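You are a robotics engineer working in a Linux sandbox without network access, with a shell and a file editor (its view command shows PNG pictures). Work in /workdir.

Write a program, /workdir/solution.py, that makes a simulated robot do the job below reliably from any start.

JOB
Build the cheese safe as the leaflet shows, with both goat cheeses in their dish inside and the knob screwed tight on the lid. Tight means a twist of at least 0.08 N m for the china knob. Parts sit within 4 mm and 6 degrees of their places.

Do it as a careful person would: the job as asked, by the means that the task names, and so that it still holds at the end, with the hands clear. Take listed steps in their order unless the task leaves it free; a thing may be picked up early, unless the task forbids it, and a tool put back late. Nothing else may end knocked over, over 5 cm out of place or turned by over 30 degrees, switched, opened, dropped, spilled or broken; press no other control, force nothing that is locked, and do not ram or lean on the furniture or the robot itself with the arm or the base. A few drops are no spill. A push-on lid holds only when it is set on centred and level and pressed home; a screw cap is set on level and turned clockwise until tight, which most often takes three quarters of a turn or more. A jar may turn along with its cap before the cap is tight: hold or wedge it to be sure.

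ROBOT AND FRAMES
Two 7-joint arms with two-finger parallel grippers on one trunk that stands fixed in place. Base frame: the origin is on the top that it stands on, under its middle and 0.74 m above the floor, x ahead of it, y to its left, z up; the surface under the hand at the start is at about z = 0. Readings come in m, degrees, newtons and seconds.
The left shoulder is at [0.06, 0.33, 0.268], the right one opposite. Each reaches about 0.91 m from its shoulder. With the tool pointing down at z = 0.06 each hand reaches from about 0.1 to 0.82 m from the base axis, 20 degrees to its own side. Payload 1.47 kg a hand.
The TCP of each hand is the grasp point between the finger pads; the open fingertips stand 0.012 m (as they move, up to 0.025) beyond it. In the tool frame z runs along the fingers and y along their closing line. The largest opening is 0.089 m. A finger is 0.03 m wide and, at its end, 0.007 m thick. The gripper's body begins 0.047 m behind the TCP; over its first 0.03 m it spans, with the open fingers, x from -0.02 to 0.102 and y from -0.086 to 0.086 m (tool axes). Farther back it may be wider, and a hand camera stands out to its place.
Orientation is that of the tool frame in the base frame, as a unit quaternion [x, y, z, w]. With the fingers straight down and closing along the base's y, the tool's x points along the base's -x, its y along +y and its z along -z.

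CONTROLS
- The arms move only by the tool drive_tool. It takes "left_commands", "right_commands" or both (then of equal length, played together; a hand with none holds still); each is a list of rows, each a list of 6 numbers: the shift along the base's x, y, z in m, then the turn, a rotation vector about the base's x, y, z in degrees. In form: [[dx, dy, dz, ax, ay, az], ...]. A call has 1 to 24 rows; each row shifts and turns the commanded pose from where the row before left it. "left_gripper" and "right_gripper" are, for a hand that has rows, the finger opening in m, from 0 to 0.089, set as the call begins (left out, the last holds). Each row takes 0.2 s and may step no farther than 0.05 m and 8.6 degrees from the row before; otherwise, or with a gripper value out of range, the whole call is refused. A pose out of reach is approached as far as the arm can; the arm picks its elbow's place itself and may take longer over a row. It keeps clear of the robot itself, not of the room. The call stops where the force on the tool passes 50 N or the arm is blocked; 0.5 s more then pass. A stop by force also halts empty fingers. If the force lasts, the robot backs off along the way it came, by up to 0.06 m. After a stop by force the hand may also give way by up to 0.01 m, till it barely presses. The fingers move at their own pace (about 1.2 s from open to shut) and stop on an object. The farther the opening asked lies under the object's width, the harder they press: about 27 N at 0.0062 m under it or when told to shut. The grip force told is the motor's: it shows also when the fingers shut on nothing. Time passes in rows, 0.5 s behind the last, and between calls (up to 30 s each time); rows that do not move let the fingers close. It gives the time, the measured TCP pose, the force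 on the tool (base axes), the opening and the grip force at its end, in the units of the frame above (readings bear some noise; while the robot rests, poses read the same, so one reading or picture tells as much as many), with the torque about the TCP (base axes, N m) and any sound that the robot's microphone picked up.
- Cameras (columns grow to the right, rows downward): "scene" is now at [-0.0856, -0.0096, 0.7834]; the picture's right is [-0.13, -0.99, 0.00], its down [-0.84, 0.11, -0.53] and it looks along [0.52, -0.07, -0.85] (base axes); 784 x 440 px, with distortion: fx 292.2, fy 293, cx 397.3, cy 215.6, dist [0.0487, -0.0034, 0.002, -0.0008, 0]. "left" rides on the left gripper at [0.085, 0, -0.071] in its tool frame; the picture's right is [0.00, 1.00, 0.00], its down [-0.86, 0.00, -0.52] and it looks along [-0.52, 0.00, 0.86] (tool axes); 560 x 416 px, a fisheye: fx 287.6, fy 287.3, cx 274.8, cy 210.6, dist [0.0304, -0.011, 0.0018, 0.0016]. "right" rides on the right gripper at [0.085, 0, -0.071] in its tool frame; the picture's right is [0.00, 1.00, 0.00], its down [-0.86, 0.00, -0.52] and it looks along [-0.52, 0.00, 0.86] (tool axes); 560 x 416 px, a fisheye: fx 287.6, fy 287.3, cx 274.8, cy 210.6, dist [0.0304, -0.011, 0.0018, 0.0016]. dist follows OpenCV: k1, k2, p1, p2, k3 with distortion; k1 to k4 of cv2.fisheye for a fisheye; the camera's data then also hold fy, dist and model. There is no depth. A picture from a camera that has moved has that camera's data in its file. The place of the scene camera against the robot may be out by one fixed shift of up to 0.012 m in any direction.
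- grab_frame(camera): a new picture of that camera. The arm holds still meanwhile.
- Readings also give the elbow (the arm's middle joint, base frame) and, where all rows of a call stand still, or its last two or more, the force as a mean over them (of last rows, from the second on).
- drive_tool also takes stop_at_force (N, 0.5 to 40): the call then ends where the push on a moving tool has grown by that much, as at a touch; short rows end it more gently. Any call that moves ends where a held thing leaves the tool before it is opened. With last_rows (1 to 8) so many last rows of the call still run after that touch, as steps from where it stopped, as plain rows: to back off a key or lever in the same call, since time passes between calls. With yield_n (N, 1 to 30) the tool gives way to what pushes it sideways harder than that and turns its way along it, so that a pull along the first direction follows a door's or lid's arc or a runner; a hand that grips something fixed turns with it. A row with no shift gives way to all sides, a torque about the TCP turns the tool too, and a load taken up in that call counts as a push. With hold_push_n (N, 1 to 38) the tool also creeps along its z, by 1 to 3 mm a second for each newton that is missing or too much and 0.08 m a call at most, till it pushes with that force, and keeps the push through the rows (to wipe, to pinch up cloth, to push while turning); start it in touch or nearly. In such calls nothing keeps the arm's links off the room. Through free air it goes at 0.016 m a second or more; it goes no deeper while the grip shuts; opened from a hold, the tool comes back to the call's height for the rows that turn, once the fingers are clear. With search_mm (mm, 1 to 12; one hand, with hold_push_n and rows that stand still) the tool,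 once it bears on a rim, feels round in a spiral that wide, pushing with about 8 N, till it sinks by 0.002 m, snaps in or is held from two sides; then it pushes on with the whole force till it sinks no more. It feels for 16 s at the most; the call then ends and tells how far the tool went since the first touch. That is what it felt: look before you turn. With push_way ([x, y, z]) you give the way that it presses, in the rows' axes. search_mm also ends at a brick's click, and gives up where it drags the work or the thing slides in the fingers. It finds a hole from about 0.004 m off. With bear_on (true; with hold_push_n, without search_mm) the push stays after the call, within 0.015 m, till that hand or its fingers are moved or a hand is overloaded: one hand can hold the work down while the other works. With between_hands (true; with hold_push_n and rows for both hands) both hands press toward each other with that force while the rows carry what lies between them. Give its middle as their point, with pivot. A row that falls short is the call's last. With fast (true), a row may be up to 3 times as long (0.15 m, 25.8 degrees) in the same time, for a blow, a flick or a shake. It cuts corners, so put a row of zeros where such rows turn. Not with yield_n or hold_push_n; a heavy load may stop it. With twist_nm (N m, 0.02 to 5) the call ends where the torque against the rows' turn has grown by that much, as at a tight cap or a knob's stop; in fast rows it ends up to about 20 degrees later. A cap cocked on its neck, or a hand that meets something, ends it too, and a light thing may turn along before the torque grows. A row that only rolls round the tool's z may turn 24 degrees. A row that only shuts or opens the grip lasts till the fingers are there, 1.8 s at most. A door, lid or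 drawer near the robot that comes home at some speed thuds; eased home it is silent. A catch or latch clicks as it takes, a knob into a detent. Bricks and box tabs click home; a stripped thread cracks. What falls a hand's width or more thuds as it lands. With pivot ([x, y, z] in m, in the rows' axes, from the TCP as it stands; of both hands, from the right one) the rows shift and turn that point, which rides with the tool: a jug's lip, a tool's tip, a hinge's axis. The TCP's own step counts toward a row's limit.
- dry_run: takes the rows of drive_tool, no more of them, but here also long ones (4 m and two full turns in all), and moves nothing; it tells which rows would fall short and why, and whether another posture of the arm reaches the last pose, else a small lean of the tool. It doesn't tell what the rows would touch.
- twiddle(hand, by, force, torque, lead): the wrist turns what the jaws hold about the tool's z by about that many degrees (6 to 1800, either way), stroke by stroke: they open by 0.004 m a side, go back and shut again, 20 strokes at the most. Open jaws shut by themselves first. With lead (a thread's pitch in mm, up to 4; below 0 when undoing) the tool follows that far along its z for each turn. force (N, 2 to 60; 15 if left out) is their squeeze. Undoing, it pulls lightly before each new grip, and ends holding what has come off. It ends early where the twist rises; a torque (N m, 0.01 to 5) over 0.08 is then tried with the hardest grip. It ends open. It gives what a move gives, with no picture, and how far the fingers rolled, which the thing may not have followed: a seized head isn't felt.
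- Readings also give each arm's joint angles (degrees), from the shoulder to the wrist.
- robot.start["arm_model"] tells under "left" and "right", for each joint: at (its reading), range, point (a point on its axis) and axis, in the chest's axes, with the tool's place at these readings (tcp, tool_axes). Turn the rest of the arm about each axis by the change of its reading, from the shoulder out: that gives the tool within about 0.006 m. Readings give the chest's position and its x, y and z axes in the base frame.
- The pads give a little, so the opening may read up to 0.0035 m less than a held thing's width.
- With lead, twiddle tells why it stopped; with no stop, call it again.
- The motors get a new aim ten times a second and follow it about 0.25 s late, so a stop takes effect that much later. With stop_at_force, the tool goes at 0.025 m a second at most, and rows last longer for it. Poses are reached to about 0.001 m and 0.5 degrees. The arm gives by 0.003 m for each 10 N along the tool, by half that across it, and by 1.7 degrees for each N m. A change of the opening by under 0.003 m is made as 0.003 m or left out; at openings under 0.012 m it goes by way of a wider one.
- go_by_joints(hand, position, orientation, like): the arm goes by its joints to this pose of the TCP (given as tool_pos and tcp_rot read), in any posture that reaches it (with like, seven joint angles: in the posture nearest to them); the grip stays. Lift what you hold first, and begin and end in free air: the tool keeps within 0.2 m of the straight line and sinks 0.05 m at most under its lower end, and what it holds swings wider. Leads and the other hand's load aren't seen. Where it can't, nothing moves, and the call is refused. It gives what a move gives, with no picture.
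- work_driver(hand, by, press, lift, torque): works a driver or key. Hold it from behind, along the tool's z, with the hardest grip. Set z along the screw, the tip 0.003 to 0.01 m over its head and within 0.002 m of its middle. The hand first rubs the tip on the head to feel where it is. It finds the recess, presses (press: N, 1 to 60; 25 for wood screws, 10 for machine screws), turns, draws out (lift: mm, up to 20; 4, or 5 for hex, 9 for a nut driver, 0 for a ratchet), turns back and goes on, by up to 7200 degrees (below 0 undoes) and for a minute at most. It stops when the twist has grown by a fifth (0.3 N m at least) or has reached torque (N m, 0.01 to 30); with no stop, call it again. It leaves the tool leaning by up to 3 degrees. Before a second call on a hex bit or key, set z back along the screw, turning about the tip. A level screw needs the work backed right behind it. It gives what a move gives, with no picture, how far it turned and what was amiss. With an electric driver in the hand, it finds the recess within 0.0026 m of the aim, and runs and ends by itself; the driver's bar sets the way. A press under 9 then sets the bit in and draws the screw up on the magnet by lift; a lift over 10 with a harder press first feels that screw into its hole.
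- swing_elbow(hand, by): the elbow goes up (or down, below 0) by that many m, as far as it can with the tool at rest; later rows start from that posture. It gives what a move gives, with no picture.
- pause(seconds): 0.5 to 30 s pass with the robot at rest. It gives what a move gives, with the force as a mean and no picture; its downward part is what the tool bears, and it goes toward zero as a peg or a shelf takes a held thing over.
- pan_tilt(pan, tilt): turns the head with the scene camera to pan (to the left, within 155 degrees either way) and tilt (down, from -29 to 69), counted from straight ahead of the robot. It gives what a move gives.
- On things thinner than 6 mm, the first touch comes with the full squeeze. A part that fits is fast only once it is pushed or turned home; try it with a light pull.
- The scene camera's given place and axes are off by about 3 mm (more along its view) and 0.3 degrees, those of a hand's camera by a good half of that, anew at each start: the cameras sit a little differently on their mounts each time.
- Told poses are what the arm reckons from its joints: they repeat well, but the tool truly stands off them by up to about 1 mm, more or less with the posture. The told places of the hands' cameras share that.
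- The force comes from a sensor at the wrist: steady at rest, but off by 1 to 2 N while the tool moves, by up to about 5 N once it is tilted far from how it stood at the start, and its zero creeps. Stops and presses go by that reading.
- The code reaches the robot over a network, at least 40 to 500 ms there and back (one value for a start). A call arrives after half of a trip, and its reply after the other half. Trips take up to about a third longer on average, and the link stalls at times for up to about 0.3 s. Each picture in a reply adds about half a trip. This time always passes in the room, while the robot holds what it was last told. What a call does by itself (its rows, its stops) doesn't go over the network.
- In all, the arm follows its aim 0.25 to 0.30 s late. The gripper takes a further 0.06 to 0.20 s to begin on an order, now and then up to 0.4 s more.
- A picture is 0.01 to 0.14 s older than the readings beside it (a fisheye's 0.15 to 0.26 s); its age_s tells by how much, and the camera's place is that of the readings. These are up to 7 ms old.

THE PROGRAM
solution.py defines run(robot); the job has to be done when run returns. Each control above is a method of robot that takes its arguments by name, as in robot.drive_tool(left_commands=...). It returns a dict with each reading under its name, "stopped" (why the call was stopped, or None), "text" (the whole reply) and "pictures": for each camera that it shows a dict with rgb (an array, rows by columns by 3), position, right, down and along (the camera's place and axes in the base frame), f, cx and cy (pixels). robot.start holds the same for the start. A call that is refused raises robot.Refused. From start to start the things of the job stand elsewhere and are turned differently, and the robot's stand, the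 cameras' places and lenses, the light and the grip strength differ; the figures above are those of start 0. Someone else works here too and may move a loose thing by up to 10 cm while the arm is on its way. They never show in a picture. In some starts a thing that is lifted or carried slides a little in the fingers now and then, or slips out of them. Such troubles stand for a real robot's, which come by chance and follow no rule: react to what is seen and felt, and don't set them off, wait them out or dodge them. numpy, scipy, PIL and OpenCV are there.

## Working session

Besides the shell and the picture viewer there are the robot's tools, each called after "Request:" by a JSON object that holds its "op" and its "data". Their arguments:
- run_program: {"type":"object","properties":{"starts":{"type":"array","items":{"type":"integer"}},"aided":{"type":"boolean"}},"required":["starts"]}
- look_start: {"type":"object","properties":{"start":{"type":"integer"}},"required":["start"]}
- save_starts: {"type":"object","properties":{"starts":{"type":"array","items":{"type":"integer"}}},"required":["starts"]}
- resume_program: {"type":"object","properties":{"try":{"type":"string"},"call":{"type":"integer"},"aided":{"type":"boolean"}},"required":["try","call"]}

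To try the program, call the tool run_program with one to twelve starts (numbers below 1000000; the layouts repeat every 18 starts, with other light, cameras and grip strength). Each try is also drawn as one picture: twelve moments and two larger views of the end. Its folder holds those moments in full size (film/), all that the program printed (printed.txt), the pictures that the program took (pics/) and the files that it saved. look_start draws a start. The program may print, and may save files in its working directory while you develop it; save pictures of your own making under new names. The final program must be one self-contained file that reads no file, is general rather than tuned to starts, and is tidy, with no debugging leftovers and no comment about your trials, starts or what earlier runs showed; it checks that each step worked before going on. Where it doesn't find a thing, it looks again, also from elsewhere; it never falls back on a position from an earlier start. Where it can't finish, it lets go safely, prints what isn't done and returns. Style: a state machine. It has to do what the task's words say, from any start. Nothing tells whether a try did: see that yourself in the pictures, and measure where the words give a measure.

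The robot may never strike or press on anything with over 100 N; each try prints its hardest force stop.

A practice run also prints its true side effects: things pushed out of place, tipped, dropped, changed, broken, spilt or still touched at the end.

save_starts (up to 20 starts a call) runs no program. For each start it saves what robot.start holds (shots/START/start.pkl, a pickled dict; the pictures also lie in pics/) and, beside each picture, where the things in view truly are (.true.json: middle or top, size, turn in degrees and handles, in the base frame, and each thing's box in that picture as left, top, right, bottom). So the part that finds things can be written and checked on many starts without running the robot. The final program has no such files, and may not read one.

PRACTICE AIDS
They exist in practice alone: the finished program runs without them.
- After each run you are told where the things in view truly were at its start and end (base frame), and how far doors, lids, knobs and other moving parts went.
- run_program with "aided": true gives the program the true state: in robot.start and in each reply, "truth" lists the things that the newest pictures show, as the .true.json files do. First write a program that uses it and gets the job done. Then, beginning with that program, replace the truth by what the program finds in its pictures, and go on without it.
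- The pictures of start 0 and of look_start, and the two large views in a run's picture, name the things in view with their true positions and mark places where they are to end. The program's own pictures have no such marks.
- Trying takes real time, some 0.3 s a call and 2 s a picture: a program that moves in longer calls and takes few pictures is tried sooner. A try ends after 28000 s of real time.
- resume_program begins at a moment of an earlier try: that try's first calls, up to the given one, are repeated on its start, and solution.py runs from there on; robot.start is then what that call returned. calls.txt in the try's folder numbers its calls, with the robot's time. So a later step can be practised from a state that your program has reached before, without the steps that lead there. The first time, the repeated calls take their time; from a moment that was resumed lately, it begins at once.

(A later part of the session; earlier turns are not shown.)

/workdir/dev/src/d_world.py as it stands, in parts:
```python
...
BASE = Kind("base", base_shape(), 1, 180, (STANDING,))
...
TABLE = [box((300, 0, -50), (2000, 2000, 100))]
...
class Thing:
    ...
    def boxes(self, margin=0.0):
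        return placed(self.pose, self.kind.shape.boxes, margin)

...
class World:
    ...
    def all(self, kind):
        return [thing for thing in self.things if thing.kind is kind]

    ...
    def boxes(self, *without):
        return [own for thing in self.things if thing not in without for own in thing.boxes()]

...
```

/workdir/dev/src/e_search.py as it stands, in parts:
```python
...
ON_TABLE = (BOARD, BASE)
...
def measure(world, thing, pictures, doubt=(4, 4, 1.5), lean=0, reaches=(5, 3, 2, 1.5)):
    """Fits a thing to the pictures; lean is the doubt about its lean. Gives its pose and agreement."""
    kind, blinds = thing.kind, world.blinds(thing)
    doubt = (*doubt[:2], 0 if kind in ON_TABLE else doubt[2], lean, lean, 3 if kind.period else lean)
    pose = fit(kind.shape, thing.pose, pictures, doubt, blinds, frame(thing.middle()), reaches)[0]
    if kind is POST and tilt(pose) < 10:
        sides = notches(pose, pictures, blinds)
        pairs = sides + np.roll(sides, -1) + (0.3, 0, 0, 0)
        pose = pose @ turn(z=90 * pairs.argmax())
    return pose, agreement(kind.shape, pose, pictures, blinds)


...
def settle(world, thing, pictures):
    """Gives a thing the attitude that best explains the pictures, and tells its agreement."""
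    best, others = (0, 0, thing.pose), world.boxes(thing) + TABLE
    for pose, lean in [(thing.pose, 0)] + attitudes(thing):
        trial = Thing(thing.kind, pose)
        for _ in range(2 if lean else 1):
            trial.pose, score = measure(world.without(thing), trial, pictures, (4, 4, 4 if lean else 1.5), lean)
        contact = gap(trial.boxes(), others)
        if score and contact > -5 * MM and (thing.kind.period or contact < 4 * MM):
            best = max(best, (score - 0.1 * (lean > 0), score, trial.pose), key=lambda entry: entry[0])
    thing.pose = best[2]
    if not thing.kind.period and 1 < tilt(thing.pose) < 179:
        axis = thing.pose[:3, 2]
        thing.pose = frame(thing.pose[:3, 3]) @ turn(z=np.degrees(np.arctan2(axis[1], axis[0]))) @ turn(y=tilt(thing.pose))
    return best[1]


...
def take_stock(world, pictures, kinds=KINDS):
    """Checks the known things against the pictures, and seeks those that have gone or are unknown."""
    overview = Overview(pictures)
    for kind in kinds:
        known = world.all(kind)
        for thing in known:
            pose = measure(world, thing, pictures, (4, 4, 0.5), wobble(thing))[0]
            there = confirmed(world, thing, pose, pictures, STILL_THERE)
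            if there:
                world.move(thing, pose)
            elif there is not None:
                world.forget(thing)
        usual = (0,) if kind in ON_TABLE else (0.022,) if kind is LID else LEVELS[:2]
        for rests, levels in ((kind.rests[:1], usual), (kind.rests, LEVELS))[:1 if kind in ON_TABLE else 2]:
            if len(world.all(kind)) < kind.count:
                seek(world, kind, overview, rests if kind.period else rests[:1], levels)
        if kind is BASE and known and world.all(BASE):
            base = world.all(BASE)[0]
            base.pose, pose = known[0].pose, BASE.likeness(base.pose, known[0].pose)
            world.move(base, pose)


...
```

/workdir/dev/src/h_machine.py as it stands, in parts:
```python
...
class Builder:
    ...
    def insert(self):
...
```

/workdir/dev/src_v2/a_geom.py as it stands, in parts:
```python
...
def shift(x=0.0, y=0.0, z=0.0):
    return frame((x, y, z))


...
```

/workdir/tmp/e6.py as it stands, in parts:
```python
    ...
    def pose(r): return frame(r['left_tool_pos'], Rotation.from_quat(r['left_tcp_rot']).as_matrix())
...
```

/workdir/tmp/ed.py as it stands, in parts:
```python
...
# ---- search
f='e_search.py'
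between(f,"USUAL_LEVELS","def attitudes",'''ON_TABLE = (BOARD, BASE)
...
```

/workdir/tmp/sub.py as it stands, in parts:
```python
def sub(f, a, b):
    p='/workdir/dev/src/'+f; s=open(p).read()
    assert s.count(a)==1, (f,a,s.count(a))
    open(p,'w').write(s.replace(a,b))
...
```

```bash
cd /workdir && cat dev/src/h_machine.py
```

```text
# ---------------------------------------------------------------- the state machine

class State(Enum):
    SURVEY = auto()         # look over the table and find all things
    CHOOSE = auto()         # pick the next part, the hand and the grip
    APPROACH = auto()       # bring the open fingers round the part
    GRASP = auto()          # shut them and lift it
    CARRY = auto()          # take it over its goal
    ALIGN = auto()          # see how part and goal lie to each other
    INSERT = auto()         # feel it into its place
    SCREW = auto()          # turn the knob tight
    RELEASE = auto()        # let go and see that it sits right
    RECOVER = auto()        # after trouble: get the hand free
    FINISH = auto()         # hands clear, and report


# Where each hand's camera surveys the table from: x, y and the tool's yaw. The second set is for looking again.
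VIEWPOINTS = ({"right": ((0.32, -0.46, 170), (0.33, -0.28, 180), (0.33, -0.08, 190)),
               "left": ((0.33, 0.36, 180), (0.33, 0.17, 180), (0.28, -0.05, 165))},
              {"right": ((0.38, -0.40, 140), (0.40, -0.20, 215), (0.26, -0.02, 235)),
               "left": ((0.38, 0.30, 215), (0.40, 0.08, 140), (0.26, -0.16, 130))})


@dataclass
class Stage:
    """A stretch of the way down into a place. Heights are in mm over the goal."""
    top: float
    bottom: float
    passed: float           # under this height it is through
    force: float            # the push at which it gives up, in N
    lean: np.ndarray = field(default_factory=lambda: np.eye(4))
    hinge: float = None     # where along a panel (mm) it is already caught in a groove


def stages(world, job):
    """A panel goes in aslant, one end after the other; other parts go straight."""
    kind, depth = job.thing.kind, job.depth
    if depth < 15:
        return [Stage(depth + 3, -6, 2.5 if depth else np.inf, 1.5)]
    seat = Stage(3, -6, 6, 4)
    if depth < 50:
        return [Stage(depth + 3, depth - 7, depth - 5, 3 if kind is POST else 1.1), seat]
    end = kind.shape.hull[:, 0].max() / MM
    mouth = inverse(job.goal) @ kind.likeness(world.pose_of(job.place, depth), job.goal)
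    seen, meant = world.posts_at(job.place, depth)
    spread = (abs(seen[1] - seen[0]) - abs(meant[1] - meant[0])) / MM - 2.5 * (job.rounds % 2)
    first, second = (mouth @ shift(x * MM) @ turn(y=np.degrees(5 / end))
                     for x in (min(spread / 2 - 1.7, 0), max(1.5 - spread / 2, 0)))
    return [Stage(depth + 8, depth, depth + 1.2, 1.1, first),
            Stage(depth - 1, depth - 10, depth - 8.8, 1.1, second, end), seat]


def search_offsets(job, stage):
    """Where to try, beside the aim: a spiral, or for a panel to and fro across its grooves."""
    kind = job.thing.kind
    if kind not in PANELS:
        spacing = (0.55 + 0.2 * job.rounds) * kind.play * MM
        return [turn(z=angle) @ shift(spacing * np.sqrt(count)) @ turn(z=-angle)
                for count, angle in enumerate(137.5 * np.arange(9) + 60 * job.rounds)]
    across = (-1) ** job.rounds * (0.7 + 0.15 * job.rounds) * np.array([0, 1, -1, 2, -2, 3, -3])
    if stage.hinge is None:
        return [shift(y=y * MM) for y in across]
    hinge = shift(stage.hinge * MM)
    return [hinge @ turn(z=np.degrees(y / 2 / stage.hinge)) @ inverse(hinge) for y in across]


class Builder:
    MOST_TROUBLES, MOST_JOBS, MOST_ROUNDS = 15, 45, 4

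    def __init__(self, robot):
        self.arms = [Arm(robot, side) for side in ("right", "left")]
        self.world, self.job = World(), None
        self.holding = self.tight = False
        self.troubles = self.jobs_begun = 0

    def run(self):
        state = State.SURVEY
        while state is not None:
            try:
                state = getattr(self, state.name.lower())()
            except Trouble as trouble:
                print(f"{state.name}: {trouble}")
                self.troubles += 1
                state = State.RECOVER if self.troubles < self.MOST_TROUBLES + 5 else State.FINISH

    # -- states

    def survey(self):
        world, pictures, self.job = self.world, [], None
        for viewpoints in VIEWPOINTS[::1 if self.troubles % 3 < 2 else -1]:
            for arm in self.arms:
                own = [self.view(arm, shift(x, y, 0.44) @ turn(z=yaw) @ DOWN @ turn(y=25) @ shift(-0.085, 0, 0.071))
                       for x, y, yaw in viewpoints[arm.side]]
                pictures += own
                if arm.mount is arm.told_mount:
                    self.calibrate(arm, own)
            take_stock(world, pictures)
            if not world.missing():
                break
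        needed = (BASE,) if world.keep_out else (BOARD, BASE, LID)
        for kind in set(needed) & set(world.missing()):
            raise Trouble(f"the {kind.name} is not in sight")
        if not world.keep_out:
            world.fence()
        for place in PLACES:
            for thing in world.all(place.kind):
                world.assign(thing)
        return State.CHOOSE

    def choose(self):
        world, places = self.world, self.world.open_places()
        self.jobs_begun += 1
        if self.jobs_begun > self.MOST_JOBS or self.troubles > self.MOST_TROUBLES or (self.tight and not places):
            return State.FINISH
        if not places:
            knob = world.all(KNOB)[0]
            self.job = self.plan([knob], [(knob.place, pose) for pose in KNOB.turns(knob.pose)])
        else:
            kind = PLACES[places[0]].kind
            things = [thing for thing in world.all(kind) if thing.place is None]
            if not things:
                raise Trouble(f"a {kind.name} is not in sight")
            places = [place for place in places if PLACES[place].kind is kind]
            misfits = [thing for thing, place in product(things, places)
                       if gap(thing.boxes(), Thing(kind, world.pose_of(place)).boxes()) < 0]
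            things = misfits[:1] or things
            goals = [(place, pose) for place in places for pose in kind.turns(world.pose_of(place))]
            self.job = self.plan(things, goals) or self.plan_regrip(things)
        if self.job is None:
            raise Trouble("neither hand can get at the next part")
        return State.APPROACH

    def approach(self):
        job, arm, thing = self.job, self.job.arm, self.job.thing
        self.go(arm, self.over_thing(50), job.opening)
        self.see(thing, arm.look())
        arm.prepare(thing.pose @ job.grip)
        for room in (6, None):
            if arm.steer(self.over_thing(room), step=4, guard=5):
                raise Trouble(f"the hand touched something on its way to the {thing.kind.name}")
            self.see(thing, arm.look())
        arm.follow([thing.pose @ job.grip], rest=2)
        return State.GRASP

    def grasp(self):
        job, arm, kind = self.job, self.job.arm, self.job.thing.kind
        arm.grip(kind.closing)
        for extra in (0.6, 1.2):
            if kind is CHEESE and arm.squeeze < 2.5:
                arm.grip(job.opening)
                arm.grip(kind.closing - extra)
        if not self.holds():
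            raise Trouble(f"the fingers did not shut on the {kind.name}")
        if job.thing.place is not None:
            return State.SCREW
        self.holding, job.origin = True, job.thing.pose
        arm.follow([cleared(arm.aim, job.boxes(), self.obstacles(job.thing) + HOLDERS)], step=10)
        self.see_load(arm.look())
        return State.CARRY

    def carry(self):
        job, arm = self.job, self.job.arm
        end = self.tool_at(job.depth + 25)
        arm.follow(route(arm, arm.aim, end, job.boxes(), self.obstacles(job.thing)), step=25)
        self.see_load(arm.look())
        arm.prepare(self.tool_at(0))
        return State.ALIGN

    def align(self):
        job, arm = self.job, self.job.arm
        aside = shift(y=25 * MM * (job.depth > 50))     # a panel right over its place hides the far post
        if arm.steer(self.tool_at(job.depth + 20, aside), step=4, guard=4):
            raise Trouble(f"the {job.thing.kind.name} touched something on its way")
        picture = arm.look()
        self.see_load(picture)
        self.see_goal(picture)
        return State.INSERT

    def insert(self):
        job, arm, kind = self.job, self.job.arm, self.job.thing.kind
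        free, found, way = arm.lift, np.eye(4), stages(self.world, job)
        arm.follow([self.tool_at(job.depth + 15, way[0].lean)], step=8, rest=0)
        for stage in way:
            found = self.peck(stage, found, free)
            if found is None:
                break
        else:
            return State.SCREW if kind is KNOB and job.place is not None else State.RELEASE
        arm.follow([shift(z=(job.depth + 20 - self.height()) * MM) @ arm.aim], step=10)
        job.rounds += 1
        if job.rounds >= self.MOST_ROUNDS:
            raise Trouble(f"the {kind.name} does not go into its place")
        return State.ALIGN

    def screw(self):
        arm, self.holding = self.job.arm, False
        for turns in range(2, 14, 2):
            self.tight = "twist" in (arm.twiddle(by=720, force=15, torque=0.12, lead=1)["stopped"] or "")
            if self.tight:
                break
            arm.steer(self.tool_at(-min(turns, THREAD / MM)))
        return State.RELEASE

    def release(self):
        job, arm, thing = self.job, self.job.arm, self.job.thing
        arm.grip(job.opening)
        self.holding, thing.pose, thing.place = False, job.goal, job.place
        self.withdraw(arm)
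        picture = arm.look()
        self.see_goal(picture)
        if thing.kind is KNOB and job.place is not None:
            self.see_knob_home(picture)
        else:
            self.see(thing, picture)
            self.world.assign(thing)
        if thing.place != job.place:
            raise Trouble(f"the {thing.kind.name} does not sit in its place")
        print(f"The {thing.kind.name} is {'set down' if job.place is None else 'in place'}.")
        return State.CHOOSE

    def recover(self):
        job = self.job
        if self.holding and self.holds() and job.origin is not None:
            upright = tilt(job.origin) < 1 and job.origin[2, 3] > 5 * MM
            job.depth = upright * (11 if job.thing.kind is POST else 20 if job.thing.kind in PANELS else 0)
            job.goal, job.origin, job.place, job.rounds = job.origin, None, None, 0
            return State.CARRY
        if self.holding:
            self.let_go()
        if job and not job.arm.parked:
            job.arm.grip(max(job.opening, job.arm.width / MM))
            self.withdraw(job.arm)
        return State.SURVEY if self.troubles <= self.MOST_TROUBLES else State.FINISH

    def finish(self):
        for arm in self.arms:
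            try:
                if self.holding and arm is self.job.arm:
                    self.let_go()
                self.park(arm)
            except Trouble as trouble:
                print(f"FINISH: {trouble}")
        undone = [PLACES[place].kind.name + " not in place" for place in self.world.open_places()]
        undone += [] if self.tight else ["knob not screwed tight"]
        print("Not done: " + ", ".join(undone) if undone else "The cheese safe is built.")

    # -- choosing

    def plan(self, things, goals):
        """The easiest job that an arm can do, tried out without moving."""
        arms = list(self.arms)
        while arms:
            first = next(jobs(self.world, arms, things, goals), None)
            if first is None:
                return None
            arm, beyond = first[1].arm, set()
            arms.remove(arm)
            self.use(arm)
            for pose, job in jobs(self.world, [arm], things, goals):
                pick, put = pose @ job.grip, job.goal @ job.grip
                if len(beyond) > 15:
                    break
                if beyond & {landmark(pick), landmark(put)}:
                    continue
                there = route(arm, arm.aim, pick, hand_boxes(job.opening * MM), self.obstacles())
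                back = route(arm, pick, put, job.boxes(), self.obstacles(job.thing))
                if not arm.reaches(thinned(there) + [pick]):
                    beyond.add(landmark(pick))
                elif not arm.reaches(thinned(there) + [pick] + thinned(back) + [put]):
                    beyond.add(landmark(put))
                else:
                    job.thing.pose = pose
                    return job
        return None

    def plan_regrip(self, things):
        """A job that sets a thing down where it can be gripped better: standing if possible, else lying."""
        for thing, rest in product(things, (STANDING, turn(y=90))):
            rest = shift(z=-Thing(thing.kind, rest).heights().min()) @ rest
            goals = [(None, shift(x, y) @ turn(z=yaw) @ rest @ turn(z=roll))
                     for x, y in free_spots(self.world, thing, self.arms) for yaw in range(0, 360, 30)
                     for roll in (range(0, 360, thing.kind.ways) if tilt(rest) > 1 else (0,))]
            job = self.plan([thing], goals)
            if job:
                return job
        return None

    # -- looking

    def calibrate(self, arm, pictures):
        take_stock(self.world, pictures, (BASE,))
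        if self.world.all(BASE):
            radius, bearing = arm.polar(self.world.all(BASE)[0].pose @ DOWN)[:2]
            close = [self.view(arm, arm.unpolar(radius, bearing, 0.2, yaw)) for yaw in (180, 290, 70)]
            calibrate(arm, self.world, pictures + close)

    def see(self, thing, picture):
        """Measures a thing close up; one that is not there has to be sought anew."""
        doubt = (3, 3, 2 if wobble(thing) > 2 else 0.3)
        pose = measure(self.world, thing, [picture], doubt, wobble(thing), (8, 5, 3, 2, 1.5))[0]
        there = confirmed(self.world, thing, pose, [picture], SEEN_CLOSE)
        if there:
            self.world.move(thing, pose)
        elif there is not None:
            if thing.place is None:
                self.world.forget(thing)
            raise Trouble(f"the {thing.kind.name} is not where it was")

    def see_knob_home(self, picture):
        """Checks that the knob has gone down its thread; a twist alone could be a knob that is askew."""
        knob = self.job.thing
        top, knob.pose = self.job.goal, shift(z=-THREAD / 2) @ self.job.goal
        knob.pose = measure(self.world, knob, [picture], (0.2, 0.2, 4), reaches=(8, 5, 3, 2, 1.5))[0]
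        self.tight &= top[2, 3] - knob.pose[2, 3] > THREAD / 2
        if not self.tight:
            raise Trouble("the knob is not screwed home")

    def see_goal(self, picture):
        """Measures the things that make up the goal, and moves the goal along with them."""
        job = self.job
        if job.place is not None:
            before = self.world.pose_of(job.place)
            for thing in self.world.supports(job.place):
                self.see(thing, picture)
            job.goal = self.world.pose_of(job.place) @ inverse(before) @ job.goal

    def see_load(self, picture):
        """Measures how the part sits in the fingers; it may have slid or turned in them."""
        job, kind, shape = self.job, self.job.thing.kind, self.job.thing.kind.shape
        if not self.holds():
            raise Trouble(f"the {kind.name} is no longer in the fingers")
        known = picture.tool @ inverse(job.grip)
        if kind in PANELS:
            pose = fit_edge_on(shape, known, picture)
            if near(pose, known, 2.5, 1.2):
                pose = moved(known, difference(known, pose) / 2)
            pose = fit(shape, pose, [picture], (0, 0.5, 0, 0.2, 0, 0.2), about=picture.tool, reaches=(4, 2.5, 1.5))[0]
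        else:
            pose = fit_held(shape, known, picture, 3 if kind is LID else 0.2)
        job.thing.pose, job.grip = pose, inverse(pose) @ picture.tool

    def holds(self):
        arm = self.job.arm
        return arm.squeeze > 1.5 and -4 < arm.width / MM - self.job.thing.kind.width < 2

    def over_thing(self, room):
        """The tool's pose with the fingertips so many mm over the part; for None, round it."""
        job = self.job
        tool = job.thing.pose @ job.grip
        tips = corners(placed(tool, finger_boxes(job.thing.kind.width * MM)))[:, 2].min()
        return tool if room is None else shift(z=job.thing.heights().max() + room * MM - tips) @ tool

    def tool_at(self, height, offset=np.eye(4)):
        """The tool's pose with the load so many mm over its goal."""
        return shift(z=height * MM) @ self.job.goal @ offset @ self.job.grip

    def height(self):
        """How many mm the load is over its goal."""
        job = self.job
        return ((job.arm.pose @ inverse(job.grip))[2, 3] - job.goal[2, 3]) / MM

    # -- moves that several states use

    def peck(self, stage, start, free):
        """Tries spots round a start till the load gets through a stage, and gives that spot."""
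        arm, top = self.job.arm, stage.top
        for offset in search_offsets(self.job, stage):
            spot = start @ offset
            if arm.steer(self.tool_at(top, spot @ stage.lean), step=3, rest=2, guard=max(4, 2 * stage.force)):
                return spot if self.height() < stage.passed else None
            arm.feel(self.height() - stage.bottom, min(arm.lift, free + 0.7) + stage.force)
            if self.height() < stage.passed:
                return spot
            top = self.height() + 2.5
            arm.follow([shift(z=3 * MM) @ arm.aim], rest=0)
        return None

    def let_go(self):
        """Lowers what the hand still holds till it rests on something; where it then lies has to be seen."""
        job, self.holding = self.job, False
        self.world.forget(job.thing)
        if self.holds():
            job.arm.follow([shift(z=-0.2) @ job.arm.aim], step=3, guard=4)
            job.arm.grip(job.opening)

    def withdraw(self, arm):
        """Lifts the empty hand clear; where it cannot go straight up, it goes aslant."""
        rise = cleared(arm.aim, hand_boxes(arm.width), self.obstacles())[2, 3] - arm.aim[2, 3] + 20 * MM
        ways = [shift(x * rise, y * rise, rise) @ arm.aim for x, y in ((0, 0), (0.4, 0), (0.2, 0.4), (0.2, -0.4))]
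        arm.follow([next((way for way in ways if arm.reaches([way])), ways[0])], step=10)

    def obstacles(self, *without):
        return self.world.boxes(*without) + self.world.keep_out

    def use(self, arm):
        """Gets the other arm out of this one's way."""
        for other in self.arms:
            if other is not arm:
                self.park(other)

    def go(self, arm, end, opening):
        """Takes the empty hand over all obstacles to a pose in free air."""
        path = route(arm, arm.aim, end, hand_boxes(max(arm.width, opening * MM)), self.obstacles())
        arm.follow(path + [end], opening=opening)

    def park(self, arm):
        if not arm.parked:
            if arm.aim[2, 3] > 0.25:
                arm.follow([shift(z=max(0.34 - arm.aim[2, 3], 0)) @ arm.aim], rest=0)
            self.go(arm, arm.unpolar(0.42, 68 * arm.outward, 0.35), 88)
            arm.unwind()
            arm.parked = True

    def view(self, arm, pose):
        self.use(arm)
        self.go(arm, pose, 88)
        return arm.look()


def run(robot):
    Builder(robot).run()
```

```bash
cd /workdir && cat tmp/dbg.py tmp/sub.py dev/off.py tmp/t4.py dev/build.sh
```

```text
# ---- development logging
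import functools
np.set_printoptions(suppress=True, linewidth=200, precision=1)
_T = [0]; _N = [0]; _C = [0]; _B = [None]
_F = open('log.txt', 'w')
_print = print
def log(*a): _print(*a, file=_F, flush=True)
def print(*a):
    log('>> t=%.0f c%d' % (_T[0], _C[0]), *a)
    s = ' '.join(map(str, a))
    if 'is in place' not in s: _print('t=%.0f' % _T[0], s[:90])
def _wrap(cls, name, after):
    f = getattr(cls, name)
    @functools.wraps(f)
    def g(self, *a, **k):
        r = f(self, *a, **k); after(self, r, *a, **k); return r
    setattr(cls, name, g)
def _mm(d): return np.r_[d[:3] * 1000, d[3:]]
_S = np.array([1000, 1, 1000, 1, 1, 1])
def _call(self, r, control, **k):
    _T[0] = r['time']; self.force = np.array(r[self.side + '_force']); self.joints = r[self.side + '_joint angles']
    snd = [l[:200] for l in r['text'].split('\n') if 'heard' in l or 'out of reach' in l]
    if r['stopped'] or snd: log('   !', r['time'], (r['stopped'] or '')[:75], snd, self.pose[:3, 3] * 1000)
    if 'lead' in k: log('   twiddle', [l for l in r['text'].split('\n') if not l.startswith(('left_', 'right_', 'chest', 'head'))], self.pose[:3, 3] * 1000)
_wrap(Arm, 'call', _call)
import pickle
_STATES = {}
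def _look(self, r):
    _N[0] += 1; b = _B[0]
    if b: _STATES[_N[0]] = (self.side, self.mount, self.width, [(t.kind.name, t.pose, t.place) for t in b.world.things], b.job and (b.job.thing.kind.name, b.job.thing.pose, b.job.grip, b.job.goal))
_wrap(Arm, 'look', _look)
def _grip(self, r, opening):
    if self.squeeze > 0.5 or opening < 50 and opening not in (24, 38, 48): log('   grip %.1f -> w %.1f F %.1f' % (opening, self.width * 1000, self.squeeze))
_wrap(Arm, 'grip', _grip)
_measure = measure; _M = [None]
def measure(*a, **k):
    _M[0] = _measure(*a, **k); return _M[0]
def _see(self, thing, picture, _f=Builder.see):
    before = thing.pose
    try: return _f(self, thing, picture)
    finally:
        p = _M[0][0]; ways = [agreement(thing.kind.shape, p, [picture], self.world.blinds(thing), w) or 0 for w in p[:3, :3].T]
        log('   see %s #%d %.2f (%.2f)' % (thing.kind.name, _N[0], -1 if _M[0][1] is None else _M[0][1], min(ways)), _mm(difference(before, p)), 'tilt %.1f' % tilt(p))
Builder.see = _see
def _load(self, picture, _f=Builder.see_load):
    g = self.job.grip; _f(self, picture); j = self.job
    log('   load #%d %.2f' % (_N[0], agreement(j.thing.kind.shape, j.thing.pose, [picture.in_hand()], picture.pads, UP) or -1), _mm(difference(inverse(g), inverse(j.grip))), 'w %.1f F %.1f' % (j.arm.width * 1000, j.arm.squeeze))
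Builder.see_load = _load
def _feel(self, r, distance, limit):
    b = _B[0]; j = b.job; d = _mm(difference(np.eye(4), inverse(j.goal) @ self.pose @ inverse(j.grip)))
    log('   feel r%d' % j.rounds, 'touch' if self.lift > limit else 'free', d, 'tool', self.pose[:3, :2].T @ j.goal[:3, :3] @ d[:3], 'F', self.force, 'lim %.1f' % limit, 't', _T[0])
_wrap(Arm, 'feel', _feel)
def _choose(self, r):
    j = self.job
    if r is State.APPROACH:
        log('JOB t=%.0f c%d' % (_T[0], _C[0]), j.arm.side, j.thing.kind.name, j.thing.middle() * 1000, 'tilt %.0f' % tilt(j.thing.pose), '-> place', j.place, j.goal[:3, 3] * 1000, 'pick', j.arm.polar(j.thing.pose @ j.grip) * _S, 'put', j.arm.polar(j.goal @ j.grip) * _S)
_wrap(Builder, 'choose', _choose)
def _survey(self, r):
    log('SURVEY t=%.0f c%d #%d' % (_T[0], _C[0], _N[0]), '; '.join('%s %s t%d' % (t.kind.name[:5], (t.middle() * 1000).round().astype(int), tilt(t.pose)) for t in self.world.things if t.place is None), 'placed', sorted(t.place for t in self.world.things if t.place is not None), [k.name for k in self.world.missing()])
    import pickle; pickle.dump(({a.side: a.mount for a in self.arms}, [(t.kind.name, t.pose, t.place) for t in self.world.things]), open('world%d.pkl' % _N[0], 'wb'))
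_wrap(Builder, 'survey', _survey)
def _home(self, picture, _f=Builder.see_knob_home):
    try: _f(self, picture)
    finally:
        w = self.world; log('   knob sunk %.1f' % ((self.job.goal[2, 3] - self.job.thing.pose[2, 3]) * 1000), 'lid vs base', _mm(difference(LID.likeness(w.all(BASE)[0].pose @ PLACES[11].pose, w.at(11).pose), w.at(11).pose)))
Builder.see_knob_home = _home
def _stages(world, job, _f=stages):
    r = _f(world, job)
    if len(r) == 3: log('   stages', _mm(difference(np.eye(4), r[0].lean)), _mm(difference(np.eye(4), r[1].lean)))
    return r
stages = _stages
def _reaches(self, r, poses):
    if not r: log('   unreachable', self.side, len(poses), self.polar(poses[-1]) * _S, _LAST[0][22:120])
_wrap(Arm, 'reaches', _reaches)
_LAST = ['']
class _Robot:
    def __init__(self, robot): self._r = robot; self.Refused = robot.Refused; self.start = robot.start
    def __getattr__(self, name):
        def f(**k):
            _C[0] += 1
            if _T[0] > 3600: raise SystemExit
            try: r = getattr(self._r, name)(**k)
            except self.Refused as e: _LAST[0] = 'refused %s' % e; raise
            _LAST[0] = r['text']; return r
        return f
def run(robot):
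    _B[0] = Builder(_Robot(robot))
    try: _B[0].run()
    except SystemExit: print('TIME CAP')
    finally: pickle.dump(_STATES, open('states.pkl', 'wb'))
def sub(f, a, b):
    p='/workdir/dev/src/'+f; s=open(p).read()
    assert s.count(a)==1, (f,a,s.count(a))
    open(p,'w').write(s.replace(a,b))
def between(f, a, b, new):
    p='/workdir/dev/src/'+f; s=open(p).read()
    i=s.index(a); j=s.index(b,i) if b else len(s)
    open(p,'w').write(s[:i]+new+s[j:])
# offline helpers: exec'd after the src modules
import glob, json, time, os, sys, pickle
for f in sorted(glob.glob('/workdir/dev/src/*.py')): exec(compile(open(f).read(), f, 'exec'))
np.set_printoptions(suppress=True, linewidth=200, precision=2)
MOUNT0 = frame((0.085, 0, -0.0702), Rotation.from_matrix(np.array([[0, 1, 0], [-.856, 0, -.517], [-.517, 0, .856]]).T).as_matrix())
def loadpic(path, opening=0.0888, mount=None):
    d = json.load(open(path[:-4] + '.json')); d['rgb'] = cv2.imread(path)[:, :, ::-1]
    pose = frame(d['position'], Rotation.from_matrix(np.array([d['right'], d['down'], d['along']]).T).as_matrix())
    return Picture(d, pose @ inverse(MOUNT0), MOUNT0 if mount is None else mount, opening)
def surveys():
    for d in sorted(glob.glob('/workdir/runs/010_*') + glob.glob('/workdir/runs/015_*')):
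        n = int(d.split('start')[1]); files = [f for f in sorted(glob.glob(d + '/pics/*.png')) if 'scene' not in f and '/000_' not in f]
        yield n, files
def truth(n):
    out = {}
    for f in glob.glob('/workdir/shots/%d/pics/*.true.json' % (n % 18)):
        for t in json.load(open(f))['things']:
            if 'centre' in t: out[(t['name'], tuple(t['centre']))] = t
    return list(out.values())
def overlay(pic, items, k=2, blinds=(), mask=True):
    im = np.clip(pic.rgb[:, :, ::-1], 0, 255).astype(np.uint8)
    if mask: im = np.where(pic.clear[..., None] > 0, im, im // 2 + np.uint8([60, 0, 60]))
    im = cv2.resize(im, None, fx=k, fy=k, interpolation=cv2.INTER_CUBIC)
    for shape, pose in items:
        p, t = pic.edges(shape, pose, blinds)
        for q in pic.project(apply(pose, p)): cv2.circle(im, tuple(np.round(((q + .5) * k - .5) * 16).astype(int)), 12, (0, 255, 0), -1, cv2.LINE_AA, 4)
    return im
NAMES={'goat cheese':CHEESE,'china knob':KNOB,'cheese safe base':BASE,'cheese safe lid':LID,'blue stoneware dish':DISH,'grooved post':POST,'long gauze panel':LONG_PANEL,'short gauze panel':SHORT_PANEL}
def report(w,n):
    T=truth(n); out=[]
    for k in KINDS:
        s=k.name[:5]+':'
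        if len(w.all(k))<k.count: s+=' MISSING'
        for th in w.all(k):
            ts=[t for t in T if NAMES.get(t['name']) is k]
            s+=' %d'%(getattr(th,'score',0)*100)
            if ts:
                t=min(ts,key=lambda t:np.linalg.norm(th.middle()-t['centre'])); e=np.linalg.norm(th.middle()-t['centre'])*1000
                dy=(heading(th.pose)-t['yaw']+k.period/2)%k.period-k.period/2 if k.period else 0
                if e>2.5: s+='(e%d)'%e
                if abs(dy)>3: s+='(y%d)'%dy
                if t['tilt'] or tilt(th.pose)>1: s+='(t%d/%d)'%(tilt(th.pose),t['tilt'])
        out.append(s)
    return ' '.join(out)
class FakeArm:
    mount=MOUNT0
def replay(d):
    """first survey of a run: returns world with the base, and the 6 calibrated survey pictures"""
    files=[f for f in sorted(glob.glob(d+'/pics/*.png')) if 'scene' not in f and '/000_' not in f][2:]
    pics=[loadpic(f) for f in files[:12]]; w=World(); arms={}
    for side,ps in (('right',pics[:6]),('left',pics[6:])):
        take_stock(w,ps[:3],(BASE,)); arms[side]=FakeArm(); calibrate(arms[side],w,ps)
    return w,pics[:3]+pics[6:9],pics,arms
exec(open('dev/off.py').read())
part=int(sys.argv[1]); ds=sorted(glob.glob('runs/010_*')+glob.glob('runs/015_*')+glob.glob('runs/024_*'))
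for d in ds[part::2]:
    n=int(d.split('start')[1]); t=time.time()
    if '/024' in d:
        sys.path.insert(0,'tmp'); from nth import nth
        mounts=pickle.load(open(d+'/world12.pkl','rb'))[0]
        if n==39: mounts['right']=MOUNT0
        pics=[loadpic(nth(d,k),mount=mounts['right' if k<7 else 'left']) for k in (1,2,3,7,8,9)]
    else: pics=[loadpic(f) for f in dict(surveys())[n]][:6]
    w0=World(); take_stock(w0,pics[:3],(BASE,)); w=World(); take_stock(w,pics); first=report(w,n)
    poses=[t_.pose for t_ in w.things]; ids=list(w.things); take_stock(w,pics)
    print(n,'base' if w0.things else 'NOBASE',first.replace(' 0',''),'| kept',sum(t_ in w.things for t_ in ids),len(ids),'%.0fs'%(time.time()-t),flush=True)
#!/bin/bash
# build.sh [extra files] : concatenates dev/src/*.py (+ extras) into solution.py
cd /workdir; cat dev/src/*.py "$@" > solution.py; python -m py_compile solution.py && wc -l solution.py
```

```bash
cd /workdir && python - <<'E'
import sys; sys.path.insert(0,'tmp')
from sub import *
sub('e_search.py', "doubt = (*doubt[:2], 0 if kind in ON_TABLE else doubt[2], lean, lean, 3 if kind.period else lean)", "doubt = (*doubt, lean, lean, 3 if kind.period else lean)")
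sub('e_search.py', "best, others = (0, 0, thing.pose), world.boxes(thing) + TABLE", "best, others = (0, 0, thing.pose), world.boxes(thing) + TABLE * (thing.kind not in ON_TABLE)")
sub('e_search.py', """    base = world.all(BASE)[0]
    for reaches""", """    base = world.all(BASE)[0]
    base.pose = shift(z=-base.pose[2, 3]) @ base.pose
    for reaches""")
E
grep -n "def calibrate" -A16 dev/src_v2/e_search.py
(python tmp/t4.py 0 > tmp/t4_0.txt 2>&1 &  python tmp/t4.py 1 > tmp/t4_1.txt 2>&1; wait); cat tmp/t4_0.txt tmp/t4_1.txt
```

```text
85:def calibrate(arm, world, pictures):
86-    """Works out where the camera truly sits on the hand, from several views of the level base."""
87-    base = world.all(BASE)[0]
88-    for reaches in ((8, 5, 3, 2), (2, 1.5)):
89-        views = [picture.from_pose(picture.tool @ arm.mount) for picture in pictures]
90-        level = shift(*base.pose[:2, 3]) @ turn(z=heading(base.pose))
91-        base.pose, change = fit(BASE.shape, level, views, (5, 5, 0, 0, 0, 2), world.blinds(base),
92-                                reaches=reaches, mount_doubt=(2, 2, 2, 0.3, 0.3, 0.3))
93-        arm.mount = arm.mount @ nudge(change)
94-    for picture in pictures:
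95-        picture.set_pose(picture.tool @ arm.mount)
96-
97-
19 base board: base:(e4) lid:(e4) dish: long :(e7) short:(e3) post: chees:(e3)(e2)(t20/18) knob:(e3) | kept 16 16 21s
21 base board: base:(e2) lid:(e2) dish: long : short: post:(t1/0) chees:(e4)(e3) knob: | kept 16 16 20s
23 base board: base: lid: dish:(e5) long :(e3)(e2) short:(e158) post:(e3)(e2) chees:(e2)(t26/26) knob:(e4) | kept 16 16 23s
25 base board: base: lid: dish: long :(e2)(e2) short: MISSING post:(e2)(e2)(y3)(e3) chees: knob: | kept 14 14 53s
27 base board: base: lid: dish: long :(e2)(e3) short:(e2) post: chees: knob: | kept 16 16 24s
29 base board: base: MISSING lid:(e3) dish:(e5) long :(e5)(e5) short:(e5)(e5) post:(e4)(e4)(e4)(e4) chees:(e3)(t3/0)(e3) knob:(e3) | kept 15 15 24s
31 base board: base:(e2) lid:(e3) dish:(e2) long :(e4)(e4) short:(e3) post:(e4)(t1/0)(e3)(e4)(e3) chees:(e2)(t21/20)(e2) knob:(e2) | kept 16 16 20s
33 base board: base: lid:(e4) dish:(e3) long :(e6)(e3) short: post:(e3)(y5) chees:(e3)(e4) knob:(e3) | kept 16 16 23s
35 base board: base:(e4) lid:(e5) dish:(e4) long :(e3)(e4) short:(e3)(e4) post:(e3)(e3)(e3)(e3) chees:(e3)(t3/0)(e3) knob:(e3) | kept 16 16 22s
38 base board: base: lid: dish: long :(e3) short: post: chees: knob: | kept 16 16 21s
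47 base board: base: lid: dish: long : short:(e3)(t2/0) post: chees: knob: | kept 16 16 20s
20 base board: base:(e3) lid:(e3) dish:(e3) long : short: post: chees:(e2)(e2) knob:(e3) | kept 16 16 27s
22 base board: base:(e3) lid:(e3) dish:(e3) long :(e3)(e3) short:(e3)(t3/0)(e2)(y3) post:(e3)(e3)(y-3)(e2)(e4)(y18) chees:(e4)(t26/0) knob:(e2) | kept 16 16 24s
24 base board: base:(e4) lid:(e5) dish:(e4) long :(e2) short:(e446)(t89/0) post:(y6)(e4) chees:(e4)(e4) knob: MISSING | kept 15 15 46s
26 base board: base: lid: dish: long : short: post: chees:(t22/26) knob: | kept 16 16 23s
28 base board: base:(e2) lid:(e3) dish:(e2) long : short:(e543)(y-89)(t94/0) post: chees:(e2) knob:(t180/180) | kept 16 16 31s
30 base board: base:(e3) lid:(e28) dish:(e4) long :(e4)(e4) short:(e4)(e5) post:(e4)(e4)(e4)(e4)(y5)(t1/0) chees:(e5)(t0/102)(e4)(t15/30) knob:(e10)(t139/0) | kept 16 16 38s
32 base board: MISSING base: lid: dish: long :(e594)(t89/0) short: MISSING(e129) post: MISSING(e3)(e2)(y-3)(e16)(y99) chees:(t25/0)(e4)(t86/0) knob:(e4) | kept 13 13 76s
34 base board: base: MISSING lid:(e2) dish:(e7) long :(e2) short:(e2)(e2) post:(e3)(e3)(e2)(e5) chees:(e5)(t103/0)(e415) knob:(e8)(t63/0) | kept 15 15 24s
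36 base board: base: lid: dish: long : short: post: chees: knob: | kept 16 16 20s
39 base board: base: lid: dish: long : short: post:(e2)(e2) chees: knob:(e2) | kept 16 16 21s
54 base board: base: lid: dish: long : short: post: chees:(t2/0) knob: | kept 16 16 21s
```

```bash
cd /workdir && dev/build.sh tmp/dbg.py && python -m pyflakes solution.py 2>&1 | head -20
```

```text
1598 solution.py
python3.13: No module named pyflakes
```

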